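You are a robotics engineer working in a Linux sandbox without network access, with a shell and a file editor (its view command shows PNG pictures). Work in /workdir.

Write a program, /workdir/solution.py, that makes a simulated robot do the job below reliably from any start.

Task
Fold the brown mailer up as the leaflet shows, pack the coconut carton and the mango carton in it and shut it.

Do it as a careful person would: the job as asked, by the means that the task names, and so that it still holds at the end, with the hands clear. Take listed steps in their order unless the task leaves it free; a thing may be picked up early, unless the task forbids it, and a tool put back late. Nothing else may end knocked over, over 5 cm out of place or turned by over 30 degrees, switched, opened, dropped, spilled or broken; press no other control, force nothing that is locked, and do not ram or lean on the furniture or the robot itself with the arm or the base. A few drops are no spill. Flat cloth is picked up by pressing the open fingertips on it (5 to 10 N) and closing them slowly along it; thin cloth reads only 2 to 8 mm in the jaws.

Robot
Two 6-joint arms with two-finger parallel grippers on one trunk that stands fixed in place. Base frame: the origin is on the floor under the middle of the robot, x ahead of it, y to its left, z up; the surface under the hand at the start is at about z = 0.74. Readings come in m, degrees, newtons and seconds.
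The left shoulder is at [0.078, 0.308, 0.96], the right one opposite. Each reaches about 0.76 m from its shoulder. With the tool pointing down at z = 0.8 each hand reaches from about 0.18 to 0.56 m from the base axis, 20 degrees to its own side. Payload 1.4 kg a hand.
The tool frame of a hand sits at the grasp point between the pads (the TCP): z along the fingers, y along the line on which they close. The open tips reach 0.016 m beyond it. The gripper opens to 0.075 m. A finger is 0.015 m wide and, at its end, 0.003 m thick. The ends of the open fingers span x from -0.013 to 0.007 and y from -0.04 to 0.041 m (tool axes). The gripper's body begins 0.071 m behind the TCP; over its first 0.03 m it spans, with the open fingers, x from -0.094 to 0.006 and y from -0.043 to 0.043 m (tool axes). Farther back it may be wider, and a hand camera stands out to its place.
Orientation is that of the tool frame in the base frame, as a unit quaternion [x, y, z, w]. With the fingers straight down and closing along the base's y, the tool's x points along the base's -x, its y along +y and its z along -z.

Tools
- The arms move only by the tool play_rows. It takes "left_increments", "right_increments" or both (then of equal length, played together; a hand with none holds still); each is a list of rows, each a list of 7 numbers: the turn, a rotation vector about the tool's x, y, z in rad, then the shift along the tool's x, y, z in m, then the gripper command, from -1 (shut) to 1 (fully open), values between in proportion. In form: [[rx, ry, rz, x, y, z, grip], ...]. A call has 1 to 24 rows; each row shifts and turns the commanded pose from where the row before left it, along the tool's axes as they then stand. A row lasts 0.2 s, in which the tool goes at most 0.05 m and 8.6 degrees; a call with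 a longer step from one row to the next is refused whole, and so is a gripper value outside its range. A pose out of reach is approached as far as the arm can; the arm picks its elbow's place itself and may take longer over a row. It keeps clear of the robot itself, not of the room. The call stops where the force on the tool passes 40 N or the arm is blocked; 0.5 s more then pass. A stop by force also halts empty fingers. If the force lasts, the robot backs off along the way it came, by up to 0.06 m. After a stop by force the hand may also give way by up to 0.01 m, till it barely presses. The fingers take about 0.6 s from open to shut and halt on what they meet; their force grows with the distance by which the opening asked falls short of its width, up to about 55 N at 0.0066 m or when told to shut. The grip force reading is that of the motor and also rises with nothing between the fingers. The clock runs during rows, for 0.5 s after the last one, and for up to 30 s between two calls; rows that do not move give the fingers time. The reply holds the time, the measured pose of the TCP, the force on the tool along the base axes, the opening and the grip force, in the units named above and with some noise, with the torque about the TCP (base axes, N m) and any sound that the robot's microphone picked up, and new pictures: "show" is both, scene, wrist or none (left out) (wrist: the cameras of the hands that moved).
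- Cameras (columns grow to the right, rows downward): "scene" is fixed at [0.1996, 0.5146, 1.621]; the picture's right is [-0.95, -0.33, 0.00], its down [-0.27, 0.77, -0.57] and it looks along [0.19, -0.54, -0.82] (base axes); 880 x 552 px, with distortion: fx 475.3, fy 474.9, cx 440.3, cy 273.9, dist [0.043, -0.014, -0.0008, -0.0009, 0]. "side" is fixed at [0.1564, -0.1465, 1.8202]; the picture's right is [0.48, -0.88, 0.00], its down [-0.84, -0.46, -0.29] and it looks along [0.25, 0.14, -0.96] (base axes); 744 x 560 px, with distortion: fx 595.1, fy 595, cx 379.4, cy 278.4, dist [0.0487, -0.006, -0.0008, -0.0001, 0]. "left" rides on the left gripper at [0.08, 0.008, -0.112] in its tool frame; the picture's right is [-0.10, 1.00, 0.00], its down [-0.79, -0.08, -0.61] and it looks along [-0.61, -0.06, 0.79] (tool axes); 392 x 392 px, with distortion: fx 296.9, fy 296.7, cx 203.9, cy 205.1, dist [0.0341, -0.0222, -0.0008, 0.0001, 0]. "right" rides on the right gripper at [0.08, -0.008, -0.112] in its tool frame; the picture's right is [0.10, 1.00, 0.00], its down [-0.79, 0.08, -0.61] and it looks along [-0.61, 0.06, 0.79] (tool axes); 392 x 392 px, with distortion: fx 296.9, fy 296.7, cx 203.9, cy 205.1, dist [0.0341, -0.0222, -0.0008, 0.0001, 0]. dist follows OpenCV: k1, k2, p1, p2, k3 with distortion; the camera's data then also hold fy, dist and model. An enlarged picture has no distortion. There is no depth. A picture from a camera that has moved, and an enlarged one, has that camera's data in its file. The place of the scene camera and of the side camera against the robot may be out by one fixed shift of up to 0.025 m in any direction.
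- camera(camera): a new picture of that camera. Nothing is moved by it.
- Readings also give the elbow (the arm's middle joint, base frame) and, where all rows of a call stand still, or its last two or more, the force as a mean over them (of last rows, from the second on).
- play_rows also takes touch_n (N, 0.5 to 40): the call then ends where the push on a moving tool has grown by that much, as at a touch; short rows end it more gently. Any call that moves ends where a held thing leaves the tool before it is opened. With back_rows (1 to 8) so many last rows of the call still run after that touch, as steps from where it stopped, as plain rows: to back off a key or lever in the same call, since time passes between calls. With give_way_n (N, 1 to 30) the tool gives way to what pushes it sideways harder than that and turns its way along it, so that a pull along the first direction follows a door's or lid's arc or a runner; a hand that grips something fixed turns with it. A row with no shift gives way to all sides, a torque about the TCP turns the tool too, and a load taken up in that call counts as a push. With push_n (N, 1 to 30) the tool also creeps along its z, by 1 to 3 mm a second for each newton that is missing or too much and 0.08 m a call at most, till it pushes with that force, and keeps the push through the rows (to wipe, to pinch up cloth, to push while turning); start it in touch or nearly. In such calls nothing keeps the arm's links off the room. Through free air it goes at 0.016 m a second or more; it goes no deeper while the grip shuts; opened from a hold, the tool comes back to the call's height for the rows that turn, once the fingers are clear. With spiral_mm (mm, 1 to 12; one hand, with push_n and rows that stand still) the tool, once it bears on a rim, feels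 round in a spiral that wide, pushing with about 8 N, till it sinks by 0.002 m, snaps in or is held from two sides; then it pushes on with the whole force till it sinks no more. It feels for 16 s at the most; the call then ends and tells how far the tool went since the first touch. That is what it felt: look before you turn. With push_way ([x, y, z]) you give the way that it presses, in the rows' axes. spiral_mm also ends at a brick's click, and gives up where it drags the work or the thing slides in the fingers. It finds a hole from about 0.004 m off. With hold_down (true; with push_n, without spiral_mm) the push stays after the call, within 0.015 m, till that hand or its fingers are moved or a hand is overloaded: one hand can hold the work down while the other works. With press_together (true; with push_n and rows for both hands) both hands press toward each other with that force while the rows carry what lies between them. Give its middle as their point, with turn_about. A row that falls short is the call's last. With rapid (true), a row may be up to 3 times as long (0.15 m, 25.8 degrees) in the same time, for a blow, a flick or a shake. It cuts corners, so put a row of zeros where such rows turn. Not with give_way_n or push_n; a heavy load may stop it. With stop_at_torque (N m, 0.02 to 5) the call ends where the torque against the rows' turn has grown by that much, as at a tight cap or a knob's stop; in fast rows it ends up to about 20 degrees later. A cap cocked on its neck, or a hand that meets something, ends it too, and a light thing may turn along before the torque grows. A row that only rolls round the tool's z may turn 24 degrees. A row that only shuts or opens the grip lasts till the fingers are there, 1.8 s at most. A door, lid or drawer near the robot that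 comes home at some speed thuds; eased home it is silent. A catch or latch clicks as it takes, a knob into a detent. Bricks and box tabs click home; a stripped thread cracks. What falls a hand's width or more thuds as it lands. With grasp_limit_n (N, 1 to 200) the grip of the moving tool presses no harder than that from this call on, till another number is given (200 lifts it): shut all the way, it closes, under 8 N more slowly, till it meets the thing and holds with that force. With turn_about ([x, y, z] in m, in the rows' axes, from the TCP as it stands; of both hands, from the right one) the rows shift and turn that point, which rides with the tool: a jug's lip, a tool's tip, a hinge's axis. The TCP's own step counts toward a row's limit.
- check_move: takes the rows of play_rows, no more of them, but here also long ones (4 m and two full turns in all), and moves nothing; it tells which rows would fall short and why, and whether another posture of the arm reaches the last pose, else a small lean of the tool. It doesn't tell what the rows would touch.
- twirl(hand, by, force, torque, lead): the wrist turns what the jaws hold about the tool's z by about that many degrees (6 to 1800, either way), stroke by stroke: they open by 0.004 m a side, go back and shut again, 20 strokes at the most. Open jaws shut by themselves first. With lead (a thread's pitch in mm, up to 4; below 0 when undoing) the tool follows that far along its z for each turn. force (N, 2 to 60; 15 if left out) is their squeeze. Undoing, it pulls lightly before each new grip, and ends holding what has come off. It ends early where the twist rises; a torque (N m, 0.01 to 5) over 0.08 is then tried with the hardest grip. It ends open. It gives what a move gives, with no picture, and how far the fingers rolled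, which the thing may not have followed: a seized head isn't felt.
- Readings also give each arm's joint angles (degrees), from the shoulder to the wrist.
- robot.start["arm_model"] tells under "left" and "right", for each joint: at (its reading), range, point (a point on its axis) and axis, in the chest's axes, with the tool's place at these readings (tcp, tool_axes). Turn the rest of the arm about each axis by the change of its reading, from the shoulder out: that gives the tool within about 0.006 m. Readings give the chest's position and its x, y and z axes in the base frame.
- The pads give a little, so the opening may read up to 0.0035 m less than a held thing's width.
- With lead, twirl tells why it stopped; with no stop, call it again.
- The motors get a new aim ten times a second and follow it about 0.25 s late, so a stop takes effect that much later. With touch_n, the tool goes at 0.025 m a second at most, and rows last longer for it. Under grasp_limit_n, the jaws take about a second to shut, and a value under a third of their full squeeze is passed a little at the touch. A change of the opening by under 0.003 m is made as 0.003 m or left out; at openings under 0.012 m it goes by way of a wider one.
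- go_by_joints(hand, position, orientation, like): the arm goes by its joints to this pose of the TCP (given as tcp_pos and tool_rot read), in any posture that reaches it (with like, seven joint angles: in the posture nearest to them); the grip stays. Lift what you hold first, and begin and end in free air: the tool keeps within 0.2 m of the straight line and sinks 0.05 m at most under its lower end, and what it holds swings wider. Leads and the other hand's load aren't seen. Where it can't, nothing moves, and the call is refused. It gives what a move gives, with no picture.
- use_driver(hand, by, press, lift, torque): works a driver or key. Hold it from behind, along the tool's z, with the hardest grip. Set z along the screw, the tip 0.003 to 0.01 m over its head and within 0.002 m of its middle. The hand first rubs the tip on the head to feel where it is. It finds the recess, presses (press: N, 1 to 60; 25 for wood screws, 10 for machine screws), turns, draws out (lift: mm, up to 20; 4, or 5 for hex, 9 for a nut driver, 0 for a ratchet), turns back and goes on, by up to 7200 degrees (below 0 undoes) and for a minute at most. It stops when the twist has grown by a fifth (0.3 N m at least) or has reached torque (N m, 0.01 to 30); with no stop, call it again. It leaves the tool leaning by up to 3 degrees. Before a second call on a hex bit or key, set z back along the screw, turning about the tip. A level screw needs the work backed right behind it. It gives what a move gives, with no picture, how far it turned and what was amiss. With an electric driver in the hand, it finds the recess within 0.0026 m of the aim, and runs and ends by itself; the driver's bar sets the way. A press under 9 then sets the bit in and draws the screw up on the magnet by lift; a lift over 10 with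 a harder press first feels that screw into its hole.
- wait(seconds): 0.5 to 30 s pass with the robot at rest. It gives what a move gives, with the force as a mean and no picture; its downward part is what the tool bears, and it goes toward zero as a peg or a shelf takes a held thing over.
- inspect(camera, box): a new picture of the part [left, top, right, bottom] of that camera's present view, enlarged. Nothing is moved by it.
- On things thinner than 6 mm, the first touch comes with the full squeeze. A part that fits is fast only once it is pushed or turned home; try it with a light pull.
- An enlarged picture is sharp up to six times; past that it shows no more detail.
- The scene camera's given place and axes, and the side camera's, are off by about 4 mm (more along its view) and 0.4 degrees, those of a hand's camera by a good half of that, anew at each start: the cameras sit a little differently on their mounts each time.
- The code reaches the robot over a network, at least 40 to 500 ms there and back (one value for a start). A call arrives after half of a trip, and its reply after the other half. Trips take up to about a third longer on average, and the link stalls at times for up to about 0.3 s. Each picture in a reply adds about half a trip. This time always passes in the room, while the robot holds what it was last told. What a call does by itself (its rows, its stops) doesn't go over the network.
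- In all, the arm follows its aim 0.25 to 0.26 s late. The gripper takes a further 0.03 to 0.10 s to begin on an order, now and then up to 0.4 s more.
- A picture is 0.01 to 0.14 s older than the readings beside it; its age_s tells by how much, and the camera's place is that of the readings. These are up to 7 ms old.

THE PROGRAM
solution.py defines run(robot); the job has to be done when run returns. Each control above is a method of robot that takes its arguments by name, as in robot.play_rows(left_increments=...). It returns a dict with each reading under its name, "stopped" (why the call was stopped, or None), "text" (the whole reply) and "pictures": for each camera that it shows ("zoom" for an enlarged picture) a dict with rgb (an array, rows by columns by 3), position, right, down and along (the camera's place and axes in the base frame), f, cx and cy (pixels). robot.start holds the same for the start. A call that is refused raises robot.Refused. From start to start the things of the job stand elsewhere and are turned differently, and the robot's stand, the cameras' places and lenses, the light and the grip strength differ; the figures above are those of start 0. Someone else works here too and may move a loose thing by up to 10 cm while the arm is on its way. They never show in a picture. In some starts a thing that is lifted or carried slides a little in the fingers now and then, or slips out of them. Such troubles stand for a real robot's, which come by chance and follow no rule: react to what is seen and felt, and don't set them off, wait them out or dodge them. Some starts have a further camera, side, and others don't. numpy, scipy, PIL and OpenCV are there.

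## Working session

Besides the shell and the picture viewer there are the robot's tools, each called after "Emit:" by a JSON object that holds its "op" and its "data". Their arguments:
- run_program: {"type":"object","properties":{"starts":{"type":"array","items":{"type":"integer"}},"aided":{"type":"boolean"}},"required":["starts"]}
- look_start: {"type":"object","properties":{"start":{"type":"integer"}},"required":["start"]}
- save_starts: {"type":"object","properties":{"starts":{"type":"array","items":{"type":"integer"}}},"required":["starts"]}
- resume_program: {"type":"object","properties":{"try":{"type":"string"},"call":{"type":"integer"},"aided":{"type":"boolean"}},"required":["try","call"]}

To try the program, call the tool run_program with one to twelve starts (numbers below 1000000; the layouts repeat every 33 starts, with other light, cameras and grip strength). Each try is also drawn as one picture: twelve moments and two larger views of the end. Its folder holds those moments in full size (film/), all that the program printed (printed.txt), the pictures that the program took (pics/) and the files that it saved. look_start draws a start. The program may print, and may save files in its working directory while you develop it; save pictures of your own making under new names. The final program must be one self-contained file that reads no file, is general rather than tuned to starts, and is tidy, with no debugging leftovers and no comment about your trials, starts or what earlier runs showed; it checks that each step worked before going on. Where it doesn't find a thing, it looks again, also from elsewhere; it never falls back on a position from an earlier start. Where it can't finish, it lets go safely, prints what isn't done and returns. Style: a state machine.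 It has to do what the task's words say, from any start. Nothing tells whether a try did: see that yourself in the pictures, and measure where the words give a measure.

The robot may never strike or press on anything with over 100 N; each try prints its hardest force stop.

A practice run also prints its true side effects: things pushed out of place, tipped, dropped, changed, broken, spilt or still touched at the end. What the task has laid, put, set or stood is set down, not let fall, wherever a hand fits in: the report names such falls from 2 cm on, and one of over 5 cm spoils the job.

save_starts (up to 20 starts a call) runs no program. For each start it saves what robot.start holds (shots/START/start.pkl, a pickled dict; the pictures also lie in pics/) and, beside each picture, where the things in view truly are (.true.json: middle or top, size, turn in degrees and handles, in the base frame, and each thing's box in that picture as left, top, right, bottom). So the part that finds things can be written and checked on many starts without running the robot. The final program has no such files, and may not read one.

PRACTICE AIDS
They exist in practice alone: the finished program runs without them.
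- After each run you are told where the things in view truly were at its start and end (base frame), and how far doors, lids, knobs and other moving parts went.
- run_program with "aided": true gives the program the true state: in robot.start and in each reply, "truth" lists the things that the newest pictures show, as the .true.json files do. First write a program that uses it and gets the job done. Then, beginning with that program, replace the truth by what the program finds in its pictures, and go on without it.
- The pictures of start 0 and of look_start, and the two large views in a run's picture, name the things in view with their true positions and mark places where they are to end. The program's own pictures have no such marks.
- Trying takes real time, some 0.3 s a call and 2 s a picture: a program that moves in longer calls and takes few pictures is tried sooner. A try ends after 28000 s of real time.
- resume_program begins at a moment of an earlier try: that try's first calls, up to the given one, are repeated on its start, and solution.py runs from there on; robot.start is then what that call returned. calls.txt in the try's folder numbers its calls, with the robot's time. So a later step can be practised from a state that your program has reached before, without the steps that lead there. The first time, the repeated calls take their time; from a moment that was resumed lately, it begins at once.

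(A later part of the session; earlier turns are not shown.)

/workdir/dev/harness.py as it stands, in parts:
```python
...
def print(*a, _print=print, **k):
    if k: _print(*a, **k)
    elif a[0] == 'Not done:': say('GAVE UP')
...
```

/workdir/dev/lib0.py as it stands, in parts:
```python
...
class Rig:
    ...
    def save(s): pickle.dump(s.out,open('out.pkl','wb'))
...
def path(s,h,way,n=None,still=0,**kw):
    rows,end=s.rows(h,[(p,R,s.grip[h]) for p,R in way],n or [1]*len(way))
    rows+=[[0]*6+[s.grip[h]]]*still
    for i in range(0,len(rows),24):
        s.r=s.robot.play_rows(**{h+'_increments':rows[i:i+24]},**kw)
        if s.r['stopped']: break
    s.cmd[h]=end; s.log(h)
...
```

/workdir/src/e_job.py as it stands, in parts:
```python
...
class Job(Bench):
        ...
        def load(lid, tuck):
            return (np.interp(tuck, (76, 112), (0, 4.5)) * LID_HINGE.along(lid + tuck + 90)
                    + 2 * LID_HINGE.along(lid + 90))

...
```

View /workdir/runs/087_start221/pics/004_scene.png

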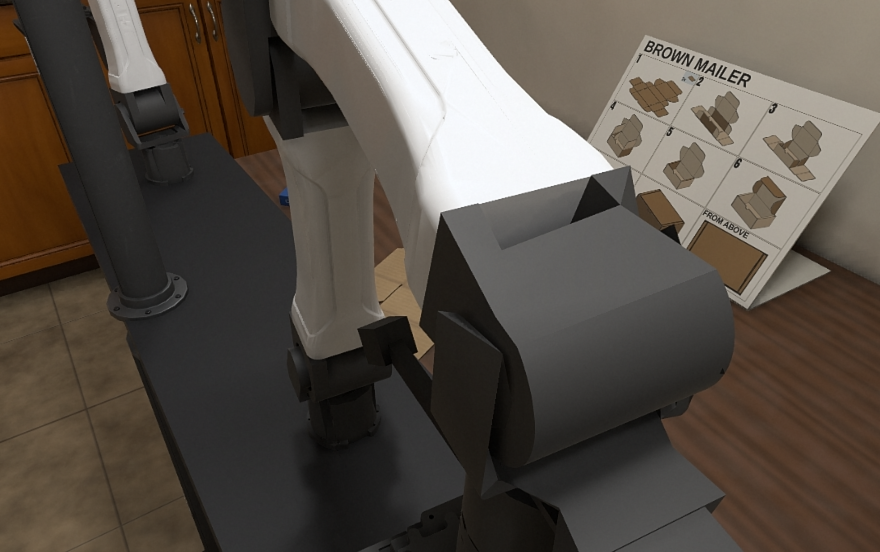

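```bash
cd /workdir && cat runs/087_start221/pics/000_scene.json; echo; cat runs/087_start221/pics/000_side.json; echo; head -30 runs/087_start221/calls.txt; python - <<'E'
import glob,json,numpy as np
rows=[]
for f in sorted(glob.glob('runs/08[457]_start*/pics/000_scene.json')+glob.glob('shots/*/pics/000_scene.json')):
    d=json.load(open(f))
    import os
    side=f.replace('scene','side')
    s=json.load(open(side))['position'] if os.path.exists(side) else None
    print(f.split('/')[1],np.round(d['position'],2),np.round(d['along'],2),round(d['f']), None if s is None else np.round(s,2))
E
```

```text
{"position": [-0.0892, -0.6925, 1.346], "right": [0.8348, -0.5506, 0.0], "down": [-0.3225, -0.489, -0.8104], "along": [0.4462, 0.6765, -0.5858], "f": 645.8, "cx": 440.3, "cy": 273.9, "fy": 645.2, "dist": [0.043, -0.014, -0.0008, -0.0009, 0], "model": "radial", "age_s": 0.046}
{"position": [0.4753, -0.0347, 2.169], "right": [0.0152, 0.9999, 0.0], "down": [0.9954, -0.0152, -0.0944], "along": [-0.0943, 0.0014, -0.9955], "f": 754.1, "cx": 379.4, "cy": 278.4, "fy": 754.1, "dist": [0.0487, -0.006, -0.0008, -0.0001, 0], "model": "radial", "age_s": 0.026}
1 4.8 s play_rows
2 9.2 s play_rows
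3 9.5 s camera
4 16.3 s play_rows
5 18.3 s play_rows
6 18.7 s camera
7 25.4 s play_rows
8 27.2 s play_rows
9 33.1 s play_rows
10 35.2 s play_rows
11 35.5 s camera
12 42.2 s play_rows
13 44.0 s play_rows
14 44.5 s camera
15 51.4 s play_rows
16 53.5 s play_rows
17 53.8 s camera
18 60.5 s play_rows
19 62.4 s play_rows
20 68.3 s play_rows
21 70.3 s play_rows
22 70.7 s camera
23 77.4 s play_rows
24 79.3 s play_rows
25 79.8 s camera
26 86.4 s play_rows
27 88.5 s play_rows
28 88.8 s camera
29 95.5 s play_rows
30 97.4 s play_rows
084_start100 [0.16 0.57 1.45] [ 0.37 -0.58 -0.73] 711 [0.37 0.05 1.76]
084_start103 [ 0.71 -0.46  1.53] [-0.35  0.51 -0.79] 500 [ 0.25 -0.15  1.72]
084_start106 [ 0.05 -0.34  1.69] [ 0.38  0.34 -0.86] 513 [0.48 0.13 1.88]
084_start109 [ 0.18 -0.73  1.91] [ 0.22  0.54 -0.81] 685 [ 0.16 -0.1   1.8 ]
084_start112 [0.1  0.59 1.45] [ 0.37 -0.6  -0.71] 660 [ 0.71 -0.04  2.1 ]
084_start115 [ 0.77 -0.53  1.63] [-0.34  0.5  -0.8 ] 628 [0.2  0.03 1.8 ]
084_start118 [0.03 0.99 1.68] [ 0.39 -0.65 -0.65] 733 [0.23 0.16 1.82]
084_start121 [ 0.19 -1.01  1.56] [ 0.23  0.75 -0.62] 733 [ 0.11 -0.26  2.08]
084_start124 [0.65 0.34 1.58] [-0.33 -0.46 -0.83] 526 [0.13 0.   2.05]
084_start127 [0.6  1.05 1.61] [-0.17 -0.76 -0.63] 733 [-0.62  1.54  2.1 ]
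084_start130 [ 0.49 -0.92  1.33] [-0.01  0.86 -0.52] 694 [ 0.34 -0.41  1.73]
084_start132 [ 0.21 -0.59  1.62] [ 0.28  0.53 -0.8 ] 601 [0.11 0.17 1.77]
085_start200 [ 0.12 -0.74  1.39] [ 0.33  0.69 -0.64] 610 [ 0.27 -0.01  1.82]
085_start201 [0.35 0.48 1.67] [ 0.17 -0.58 -0.8 ] 616 [0.14 0.1  2.14]
085_start203 [ 0.18 -0.68  1.34] [ 0.32  0.73 -0.6 ] 659 [0.24 0.03 1.79]
085_start204 [ 0.17 -0.41  1.68] [ 0.33  0.55 -0.76] 646 [0.31 0.15 1.87]
085_start206 [0.32 0.47 1.53] [ 0.11 -0.64 -0.76] 547 [ 0.23 -0.29  1.76]
085_start207 [0.17 0.55 1.51] [ 0.28 -0.6  -0.75] 622 [ 0.27 -0.22  1.77]
085_start209 [0.19 0.76 1.36] [ 0.2  -0.75 -0.63] 648 [-0.01 -0.31  2.04]
085_start210 [ 0.03 -0.36  1.61] [ 0.41  0.47 -0.78] 733 [0.6  0.11 1.81]
085_start212 [-0.19 -0.88  2.23] [ 0.36  0.5  -0.79] 733 [ 0.11 -0.3   2.14]
085_start213 [0.06 0.69 1.43] [ 0.39 -0.62 -0.68] 702 [0.26 0.16 1.78]
085_start215 [ 0.3  -0.49  1.67] [ 0.19  0.53 -0.83] 550 [0.27 0.2  1.78]
085_start216 [ 0.67 -0.7   1.49] [-0.39  0.62 -0.68] 592 [ 0.14 -0.33  1.77]
087_start218 [ 0.18 -0.45  1.66] [ 0.3   0.56 -0.77] 733 [0.35 0.12 1.85]
087_start219 [0.12 0.76 1.33] [ 0.35 -0.76 -0.55] 627 [ 0.27 -0.1   1.76]
087_start221 [-0.09 -0.69  1.35] [ 0.45  0.68 -0.59] 646 [ 0.48 -0.03  2.17]
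087_start222 [ 0.32 -0.7   1.54] [ 0.15  0.64 -0.76] 488 [0.06 0.08 2.11]
087_start224 [-0.22 -0.71  1.85] [ 0.45  0.49 -0.75] 733 [ 0.46 -0.12  1.86]
087_start225 [ 0.03 -0.99  1.53] [ 0.38  0.72 -0.58] 733 [ 0.53 -0.03  1.8 ]
087_start227 [0.28 0.8  1.5 ] [ 0.28 -0.65 -0.7 ] 619 [ 0.15 -0.01  1.82]
087_start228 [ 0.05 -1.33  1.76] [ 0.26  0.8  -0.55] 733 [0.52 0.18 1.82]
087_start230 [ 0.75 -0.55  1.55] [-0.44  0.5  -0.74] 554 [ 0.27 -0.07  1.8 ]
087_start48213 [0.6  0.63 1.57] [-0.18 -0.67 -0.72] 638 [ 0.17 -0.31  1.81]
087_start517340 [-0.05  0.93  1.6 ] [ 0.35 -0.73 -0.59] 733 [ 0.03 -0.15  2.14]
087_start903777 [0.3  0.73 1.65] [ 0.23 -0.56 -0.8 ] 618 [0.55 0.15 1.88]
0 [0.2  0.51 1.62] [ 0.19 -0.54 -0.82] 475 [ 0.16 -0.15  1.82]
1 [0.24 0.69 1.32] [ 0.28 -0.78 -0.56] 590 [0.32 0.24 1.71]
10 [ 0.24 -0.44  1.7 ] [ 0.28  0.53 -0.8 ] 733 [0.49 0.14 1.88]
11 [ 0.63 -0.64  1.41] [-0.37  0.68 -0.63] 614 [0.16 0.16 1.78]
12 [ 0.69 -0.79  1.38] [-0.21  0.83 -0.52] 707 [0.17 0.14 1.83]
13 [ 0.2  -0.73  1.38] [ 0.25  0.71 -0.65] 587 [0.07 0.19 1.75]
14 [-0.08  0.99  1.54] [ 0.46 -0.67 -0.58] 733 [ 0.15 -0.15  2.15]
15 [0.07 0.71 1.4 ] [ 0.34 -0.67 -0.65] 702 [ 0.23 -0.07  1.77]
16 [ 0.66 -0.65  1.51] [-0.25  0.64 -0.73] 571 [0.21 0.02 1.78]
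17 [ 0.43 -0.61  1.55] [ 0.08  0.66 -0.75] 532 [ 0.32 -0.04  1.83]
18 [0.22 0.56 1.58] [ 0.24 -0.59 -0.78] 521 [ 0.19 -0.04  1.82]
19 [ 0.31 -0.51  1.65] [ 0.17  0.61 -0.77] 669 [0.25 0.36 1.83]
2 [0.64 0.76 1.39] [-0.17 -0.79 -0.59] 592 [ 0.26 -0.11  1.82]
20 [ 0.08 -0.46  1.63] [ 0.42  0.56 -0.72] 733 [0.25 0.09 1.83]
21 [ 0.17 -0.36  1.67] [ 0.24  0.41 -0.88] 492 [0.11 0.05 2.14]
22 [ 0.01 -0.63  1.99] [ 0.31  0.4  -0.86] 725 [0.24 0.   1.86]
23 [0.19 0.66 1.48] [ 0.14 -0.68 -0.72] 627 [ 0.69 -0.21  1.75]
24 [-0.07  0.47  1.95] [ 0.47 -0.39 -0.79] 733 [ 0.04 -0.09  2.11]
25 [0.03 0.4  1.64] [ 0.34 -0.45 -0.83] 533 [ 0.1  -0.44  2.11]
26 [ 0.19 -0.61  1.59] [ 0.32  0.6  -0.74] 733 [0.11 0.21 1.76]
27 [0.03 0.87 1.69] [ 0.31 -0.65 -0.69] 733 [ 0.29 -0.08  1.79]
28 [-0.21  0.87  2.26] [ 0.34 -0.47 -0.82] 733 [ 0.14 -0.04  1.82]
29 [0.21 0.56 1.7 ] [ 0.3  -0.41 -0.86] 596 [ 0.43 -0.03  1.89]
3 [0.32 0.65 1.55] [ 0.2  -0.72 -0.67] 676 [ 0.18 -0.11  1.81]
30 [ 0.26 -0.9   1.73] [ 0.18  0.69 -0.7 ] 727 [0.2  0.26 1.8 ]
31 [ 0.25 -0.64  1.65] [ 0.16  0.49 -0.86] 491 [ 0.19 -0.03  1.82]
32 [-0.11  0.97  2.12] [ 0.3  -0.57 -0.77] 733 [ 0.13 -0.22  2.11]
4 [0.04 0.91 1.63] [ 0.33 -0.71 -0.62] 733 [ 0.24 -0.3   1.8 ]
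5 [ 0.15 -0.87  1.81] [ 0.19  0.64 -0.75] 733 [ 0.13 -0.02  1.79]
6 [0.33 0.87 1.47] [ 0.24 -0.71 -0.66] 635 [ 0.27 -0.01  1.86]
7 [ 0.04 -0.4   1.65] [ 0.4   0.41 -0.82] 522 [0.63 0.1  1.85]
8 [0.2  0.9  1.51] [ 0.19 -0.82 -0.54] 733 [ 0.1  -0.33  1.75]
9 [ 0.07 -1.02  1.59] [ 0.35  0.7  -0.63] 733 [0.31 0.04 1.79]
```

```bash
cd /workdir && python - <<'E'
from PIL import Image
ims=[Image.open(f'runs/087_start221/pics/{n}.png').convert('RGB') for n in ('000_scene','000_side','008_left','015_right')]
W=Image.new('RGB',(1640,960))
W.paste(ims[0],(0,0));W.paste(ims[1],(890,0));W.paste(ims[2],(0,565));W.paste(ims[3],(400,565))
W.save('/tmp/v221.png')
E
cat src/a_base.py
```

```text
"""Fold a roll-end mailer from its flat blank, pack two cartons in it and shut it.

Lengths are in mm and angles in degrees. "World" is the base frame with z counted
from the table top. The mailer's own frame has u to its right, v toward its lid, z up.
"""
from collections import Counter
from contextlib import suppress
from functools import partial
from typing import Callable, NamedTuple

import cv2
import numpy as np
from scipy.ndimage import map_coordinates
from scipy.optimize import least_squares
from scipy.spatial import cKDTree
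from scipy.spatial.transform import Rotation

TABLE = np.array([0.0, 0.0, 740.0])
UP = np.array([0.0, 0.0, 1.0])
FINGER = 16.0           # fingertips beyond the TCP
OPEN = 75.0             # widest opening of the jaws


class Failed(Exception):
    """A step could not be done."""


class Blocked(Failed):
    """A hand was stopped on its way."""


# ---------------------------------------------------------------- geometry

def sind(a):
    return np.sin(np.radians(a))


def cosd(a):
    return np.cos(np.radians(a))


def wrap(a):
    return (a + 180.0) % 360.0 - 180.0


def unit(v):
    v = np.asarray(v, float)
    return v / np.linalg.norm(v)


def rotation(vector):
    return Rotation.from_rotvec(vector).as_matrix()


def rotvec(matrix):
    return Rotation.from_matrix(matrix).as_rotvec()


def spin(axis, angle):
    return rotation(unit(axis) * np.radians(angle))


def heading(azimuth):
    return np.array([cosd(azimuth), sind(azimuth), 0.0])


def azimuth_of(vector):
    return np.degrees(np.arctan2(vector[1], vector[0]))


def attitude(camera, lean=0.0, toward=0.0):
    """Tool axes: fingers down with the hand's camera at one azimuth, then leant toward another."""
    x = heading(camera)
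    upright = np.stack([x, np.cross(-UP, x), -UP], axis=1)
    return spin(heading(toward + 90), lean) @ upright


class Frame:
    """A place on the table and a turn about the vertical."""

    def __init__(self, x, y, yaw):
        self.x, self.y, self.yaw = float(x), float(y), float(wrap(yaw))
        self.origin = np.array([self.x, self.y, 0.0])
        self.axes = spin(UP, yaw)

    def world(self, points):
        return self.origin + np.asarray(points, float) @ self.axes.T

    def local(self, points):
        return (np.asarray(points, float) - self.origin) @ self.axes

    def moved(self, x, y, yaw=0.0):
        return Frame(self.x + x, self.y + y, self.yaw + yaw)


# ---------------------------------------------------------------- arms

JOINT_RANGE = np.array([[-148, 173], [-88, 118], [2, 175], [-88, 88], [2, 178], [-118, 118]], float)
JOINT_FRICTION = np.radians([0.1, 0.2, 0.15, 0.5, 0.35, 0.5])
JOINT_STIFFNESS = np.array([350, 500, 500, 17, 11, 8.0])    # N m per rad
STIFFNESS = 1.8         # N per mm that a hand is commanded into the table
LINK_MASS = (1.0, 0.9, 0.45, 0.35, 0.7)
LENS = np.array([80.0, 0.0, -128.0])    # hand camera from the fingertips, tool axes
# Spread of the unknowns in an arm's error model: joint offsets, sag of four joints under
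# their load, shift and tilt of the arm's mount, turn and shift of the camera's mount.
ARM_SPREAD = np.array([0.05] * 6 + [0.002, 0.002, 0.015, 0.02] + [10, 6, 5] + [0.012] * 2
                      + [0.006] * 3 + [2.0] * 3)
ARM_TERMS = 15
HAND_CORNERS = np.array([(x, y, z) for x, y, z in ((6, 46, -78), (-94, 46, -78), (-94, 46, -117), (104, 22, -124),
                                                   (104, 22, -154), (76, 22, -124)) for y in (y, -y)], float)
SLAB_CORNER = np.array([165.0, 132.0])      # front and top of the slab that carries the arms
WEIGHTS = np.array([200, 200, 200, 1, 1, 1])    # of a pose's turn against its shift


def shoulder_of(side):
    return np.array([60.0, -300.0 * side, 220.0])


def posture(side, tip, axes):
    """The joints (point, axis) of an arm that holds this pose, and its room to the nearest limit."""
    upper, fore = 264.0, 252.2
    base = shoulder_of(side)
    along = axes[:, 2]
    wrist = tip - axes @ [44.0, 0.0, 165.7 + FINGER]
    azimuth = azimuth_of(wrist - base)
    out, across = heading(azimuth), heading(azimuth + 90)

    def ray(angle):
        return out * sind(angle) + UP * cosd(angle)

    pitch = np.degrees(np.arctan2(along @ out, along[2])) % 360
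    zero_x = np.cross(across, ray(pitch))
    roll = np.degrees(np.arctan2(axes[:, 0] @ np.cross(along, zero_x), axes[:, 0] @ zero_x))
    shoulder, knuckle = base + 20 * out, wrist - 74 * ray(pitch)
    span = knuckle - shoulder
    reach = np.linalg.norm(span)
    bend = np.degrees(np.arccos(np.clip((reach ** 2 - upper ** 2 - fore ** 2) / (2 * upper * fore), -1, 1)))
    lift = np.degrees(np.arctan2(span @ out, span[2]) - np.arctan2(fore * sind(bend), upper + fore * cosd(bend)))
    angles = np.array([azimuth * side, lift, bend + 13.8, pitch - lift - bend - 13.8,
                       np.degrees(np.arccos(np.clip(along @ across, -1, 1))), roll])
    room = min((angles - JOINT_RANGE[:, 0]).min(), (JOINT_RANGE[:, 1] - angles).min(),
               (upper + fore - reach) / 2)
    joints = [(base, UP), (shoulder, across), (shoulder + upper * ray(lift), across),
              (knuckle, across), (wrist, ray(pitch - 90)), (wrist, along)]
    return joints, room


def error_terms(side, tip, axes):
    """How each unknown of the error model turns (rad) and shifts the hand at its fingertips."""
    joints, _ = posture(side, tip, axes)

    def twist(point, axis):
        return np.r_[axis, np.cross(axis, tip - point)]

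    points = [point for point, _ in joints[1:5]]
    centres = [(a + b) / 2 for a, b in zip(points, points[1:])] + [points[3], points[3] + 70 * axes[:, 2]]
    terms = [twist(*joint) for joint in joints]
    for j in range(1, 5):
        point, axis = joints[j]
        load = sum(np.cross(c - point, -9.8e-3 * m * UP) @ axis
                   for m, c in list(zip(LINK_MASS, centres))[j - 1:])
        terms.append(terms[j] * load)
    terms += [np.r_[0, 0, 0, e] for e in np.eye(3)]
    terms += [twist(joints[0][0], e) for e in np.eye(3)[:2]]
    terms += [twist(tip + axes @ LENS, e) for e in axes.T]
    terms += [np.r_[0, 0, 0, e] for e in axes.T]
    return np.array(terms).T


def slab_room(tip, axes):
    return ((tip + HAND_CORNERS @ axes.T)[:, ::2] - SLAB_CORNER).max(axis=1).min()


def joint_steps(side, pose, change):
    """The joints' turns that make a small change of a pose; damped, for an arm near full stretch."""
    joints = WEIGHTS[:, None] * error_terms(side, *pose)[:, :6]
    return np.linalg.solve(joints.T @ joints + 50 * np.eye(6), joints.T @ (WEIGHTS * change))


def difference(pose, other):
    """The turn (rad) and shift that take one pose (tip, axes) to another."""
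    return np.r_[rotvec(other[1] @ pose[1].T), other[0] - pose[0]]


def displaced(pose, change):
    return pose[0] + change[3:], rotation(change[:3]) @ pose[1]


class Pose(NamedTuple):
    """A hand's fingertips, axes and opening, and how far the load that it exerts bends each joint."""
    tip: np.ndarray
    axes: np.ndarray
    opening: float = 0.0
    strain: np.ndarray = np.zeros(6)

    def moved(self, by):
        return self._replace(tip=self.tip + by)


class Link:
    """The robot, its arms and its latest readings."""

    def __init__(self, robot):
        self.robot = robot
        self.readings = dict(robot.start)
        self.arms = [Arm(self, "left"), Arm(self, "right")]
        self.clicks = 0

    def call(self, name, **arguments):
        try:
            reply = getattr(self.robot, name)(**arguments)
        except self.robot.Refused as refusal:
            raise Failed(str(refusal)) from refusal
        self.readings.update(reply)
        self.clicks += sum(line.count("click") for line in reply["text"].splitlines() if line.startswith("heard"))
        return reply

    def play(self, rows, **options):
        """Plays each arm's rows together; tells why they fell short, if they did so without a blow."""
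        for first in range(0, len(next(iter(rows.values()))), 24):
            reply = self.call("play_rows", **options,
                              **{arm.name + "_increments": each[first:first + 24] for arm, each in rows.items()})
            blocked = reply["stopped"] and "left the tool" not in reply["stopped"]
            if reply["stopped"] or any(arm.name + " hand out of reach" in reply["text"] for arm in rows):
                for arm in self.arms:
                    arm.adrift = True
                    if blocked or arm in rows:
                        arm.stay()
                if blocked:
                    raise Blocked(reply["stopped"].split("(the")[0])
                return reply["stopped"] or "out of reach"
        return None

    def together(self, ways, step, **options):
        """Takes both arms through their poses in step; where card only slides between the jaws, they go on."""
        for _ in range(4):
            rows = {arm: [] for arm in ways}
            for poses in zip(*ways.values()):
                count = max(arm.row_count(pose, step) for arm, pose in zip(ways, poses))
                for arm, pose in zip(ways, poses):
                    rows[arm] += arm.rows([pose], step, count)
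            stop = self.play(rows, **options)
            if not stop or "left the tool" not in stop:
                break
            arm, way = next(iter(ways.items()))
            done = int(np.argmin([np.linalg.norm(difference(pose, arm.pose()) * WEIGHTS) for pose in way]))
            ways = {arm: way[done:] for arm, way in ways.items()}
        return stop


class Arm:
    """One arm, moved by the true place of the point between its fingertips.

    The aim is the pose that it should read. The pose sent leads the aim by what each soft
    joint loses: a steady part, learnt in free air, its friction, and its strain under a load."""

    def __init__(self, link, name):
        self.link, self.name = link, name
        self.side = 1 if name == "right" else -1
        self.model = np.zeros(len(ARM_SPREAD))
        self.steady, self.friction, self.strain = np.zeros((3, 6))
        self.aim = self.sent = self.reading()
        self.opening, self.adrift = self.gap(), False

    def reading(self):
        axes = Rotation.from_quat(self.link.readings[self.name + "_tool_rot"]).as_matrix()
        tcp = np.array(self.link.readings[self.name + "_tcp_pos"]) * 1000 - TABLE
        return tcp + FINGER * axes[:, 2], axes

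    def gap(self):
        return self.link.readings[self.name + "_finger_gap"] * 1000

    def force(self):
        return np.array(self.link.readings[self.name + "_contact_force"])

    def error(self, pose):
        return error_terms(self.side, *pose[:2])[:, :ARM_TERMS] @ self.model[:ARM_TERMS]

    def as_read(self, pose):
        read = pose
        for _ in range(4):
            read = displaced(pose, -self.error(read))
        return read

    def pose(self):
        return Pose(*displaced(self.reading(), self.error(self.reading())), self.gap())

    def target(self):
        return Pose(*displaced(self.aim, self.error(self.aim)), self.opening)

    def exerting(self, pose, force, at=(0.0, 0.0, 0.0)):
        """The pose with a force exerted at a point of the hand, given in its axes from the fingertips."""
        wrench = np.r_[np.cross(pose.axes @ at, force), force] / 1000
        return pose._replace(strain=wrench @ error_terms(self.side, *pose[:2])[:, :6] / JOINT_STIFFNESS)

    def room(self, pose):
        """How far a pose keeps the joints from their limits and the hand from the robot's slab."""
        read = displaced(pose, -self.error(pose))
        return min(posture(self.side, *read)[1], slab_room(*read))

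    def within_reach(self, pose):
        """The pose, drawn in toward the shoulder as far as it has to be."""
        inward = unit((shoulder_of(self.side) - pose.tip) * [1, 1, 0])
        return next((pose.moved(by * inward) for by in range(0, 200, 10)
                     if self.room(pose.moved(by * inward)) > 7), pose)

    def clear_of_slab(self, pose):
        """The pose, tilted about its fingertips as far as the hand has to keep off the robot's slab."""
        if slab_room(*pose[:2]) > 35:
            return pose
        error = self.error(pose)
        for _ in range(14):
            if min(slab_room(*pose[:2]), slab_room(*displaced(pose, -error))) < 7:
                pose = pose._replace(axes=spin([0, 1, 0], 1) @ pose.axes)
        return pose

    def stay(self):
        """Takes the pose where the arm has stopped as its aim. The robot then keeps only a little of the load."""
        self.aim = self.sent = self.reading()
        bent = np.linalg.norm(error_terms(self.side, *self.aim)[3:, :6] @ self.strain)
        self.strain = self.strain / max(1.0, bent / 10)
        self.steady = -self.friction - self.strain

    def stay_on_line(self, aim, sent, way, beyond=0.0):
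        """The robot has ended a move along a line by itself, with its command so far beyond the hand."""
        tip = self.reading()[0]
        self.aim = aim[0] + way * ((tip - aim[0]) @ way), aim[1]
        self.sent = sent[0] + way * ((tip - sent[0]) @ way + beyond), sent[1]
        self.steady = joint_steps(self.side, self.aim, difference(self.aim, self.sent)) - self.friction - self.strain

    def lead(self, step):
        self.friction = np.clip(self.friction + 6 * step, -JOINT_FRICTION, JOINT_FRICTION)

    def miss(self):
        return np.linalg.norm(self.reading()[0] - self.aim[0])

    def correction(self, most):
        """The joints' turns that take the hand toward its aim, by so many mm at most."""
        step = joint_steps(self.side, self.aim, difference(self.reading(), self.aim))
        step *= min(0.85, most / (self.miss() + 1e-6))
        self.lead(step)
        return step

    def anchor(self):
        """Rows only add to the robot's own record of the pose sent. A stop alters that; this sets it outright."""
        tip, axes = self.sent
        with suppress(Failed):
            self.link.call("go_by_joints", hand=self.name,
                           position=((tip - FINGER * axes[:, 2] + TABLE) / 1000).tolist(),
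                           orientation=Rotation.from_matrix(axes).as_quat().tolist(),
                           like=list(self.link.readings[self.name + "_joint angles"]))
            self.adrift = False

    def learn(self, most=25.0):
        """In free air, takes what the hand misses its aim by into the steady part of the lead."""
        if self.adrift:
            self.anchor()
        self.steady = self.steady + self.correction(most)

    def row(self, aim):
        joints = error_terms(self.side, *aim)[:, :6]
        self.lead(joint_steps(self.side, aim, difference(self.aim, aim)))
        change = difference(self.sent, displaced(aim, joints @ (self.steady + self.friction + self.strain)))
        change /= max(1.0, np.linalg.norm(change[:3]) / 0.145, np.linalg.norm(change[3:]) / 47)
        (tip, axes), (next_tip, next_axes) = self.sent, displaced(self.sent, change)
        self.aim, self.sent = aim, (next_tip, next_axes)
        shift = axes.T @ (next_tip - tip - FINGER * (next_axes[:, 2] - axes[:, 2])) / 1000
        grip = np.clip(2 * self.opening / OPEN - 1, -1, 1)
        return [float(value) for value in (*rotvec(axes.T @ next_axes), *shift, grip)]

    def row_count(self, pose, step):
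        change, bend = difference(self.target(), pose), pose.strain - self.strain
        size = max(np.linalg.norm(change[3:]) / step, np.linalg.norm(change[:3]) / 0.12,
                   np.abs(bend * [600, 600, 400, 200, 150, 50]).max() / step)
        return int(size + 0.999) or 1

    def rows(self, way, step, count=None):
        """Rows through the poses of a way, at most step mm each."""
        rows = []
        for pose in way:
            last, parts = self.target()._replace(strain=self.strain), count or self.row_count(pose, step)
            for share in np.arange(1, parts + 1) / parts:
                self.opening = last.opening + share * (pose.opening - last.opening)
                self.strain = last.strain + share * (pose.strain - last.strain)
                rows.append(self.row(self.as_read(displaced(last, share * difference(last, pose)))))
        return rows

    def rest_rows(self, count):
        return [self.row(self.aim) for _ in range(count)]

    def play(self, rows, **options):
        return self.link.play({self: rows}, **options)

    def follow(self, way, step=30.0, rest=0, **options):
        return self.link.together({self: way + way[-1:] * rest}, step, **options)

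    def stroke(self, way, parts, step=8.0, **options):
        """Follows a way against a flap, and between its parts makes up for what the hand falls behind."""
        behind = np.zeros(6)
        for part in np.array_split(np.arange(len(way)), min(parts, len(way))):
            if part[0]:
                behind = behind + self.correction(6.0)
            self.follow([way[k]._replace(strain=way[k].strain + behind) for k in part], step, **options)

    def swing(self, pose, step=40.0, rest=1):
        """Goes round the shoulder to a pose, and turns the wrist the way that it can go."""
        def polar(tip, axes, opening, _):
            x, y, z = tip - shoulder_of(self.side)
            azimuth = azimuth_of((x, y))
            return np.r_[azimuth, np.hypot(x, y), z, opening, rotvec(attitude(azimuth + 180).T @ axes)]

        first, last = polar(*self.target()), polar(*pose)
        parts = int(abs(last - first)[0] / 20 + np.linalg.norm((last - first)[4:]))
        return self.follow([Pose(shoulder_of(self.side) + radius * heading(azimuth) + z * UP,
                                 attitude(azimuth + 180) @ rotation(turn), opening)
                            for azimuth, radius, z, opening, *turn in np.linspace(first, last, parts + 2)[1:-1]]
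                           + [pose], step, rest)

    def shift(self, by, **options):
        return self.follow([self.target().moved(by)], **options)

    def grip(self, opening, rest=3, **options):
        """Moves the fingers alone."""
        return self.follow([self.target()._replace(opening=opening, strain=self.strain)], rest=rest, **options)

    def settle(self, within=1.2):
        """Corrects a small miss; a larger one that stays means that something is in the way."""
        steady, least = self.steady.copy(), self.miss()
        for _ in range(3):
            if self.miss() < within and np.linalg.norm(difference(self.reading(), self.aim)[:3]) < 0.015:
                return
            self.learn(4.0)
            self.play(self.rest_rows(2))
            least = min(least, self.miss())
        if self.miss() > 6 and least > 4:
            self.steady = steady
            raise Blocked(f"something is in the {self.name} hand's way")

    def hold_down(self, force):
        steady = self.steady
        self.play(self.rest_rows(5), push_n=force, hold_down=True, push_way=(-self.sent[1][2]).tolist())
        self.stay_on_line(self.aim, self.sent, -UP, force / STIFFNESS)
        self.steady, self.strain = steady, self.strain + self.steady - steady
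```

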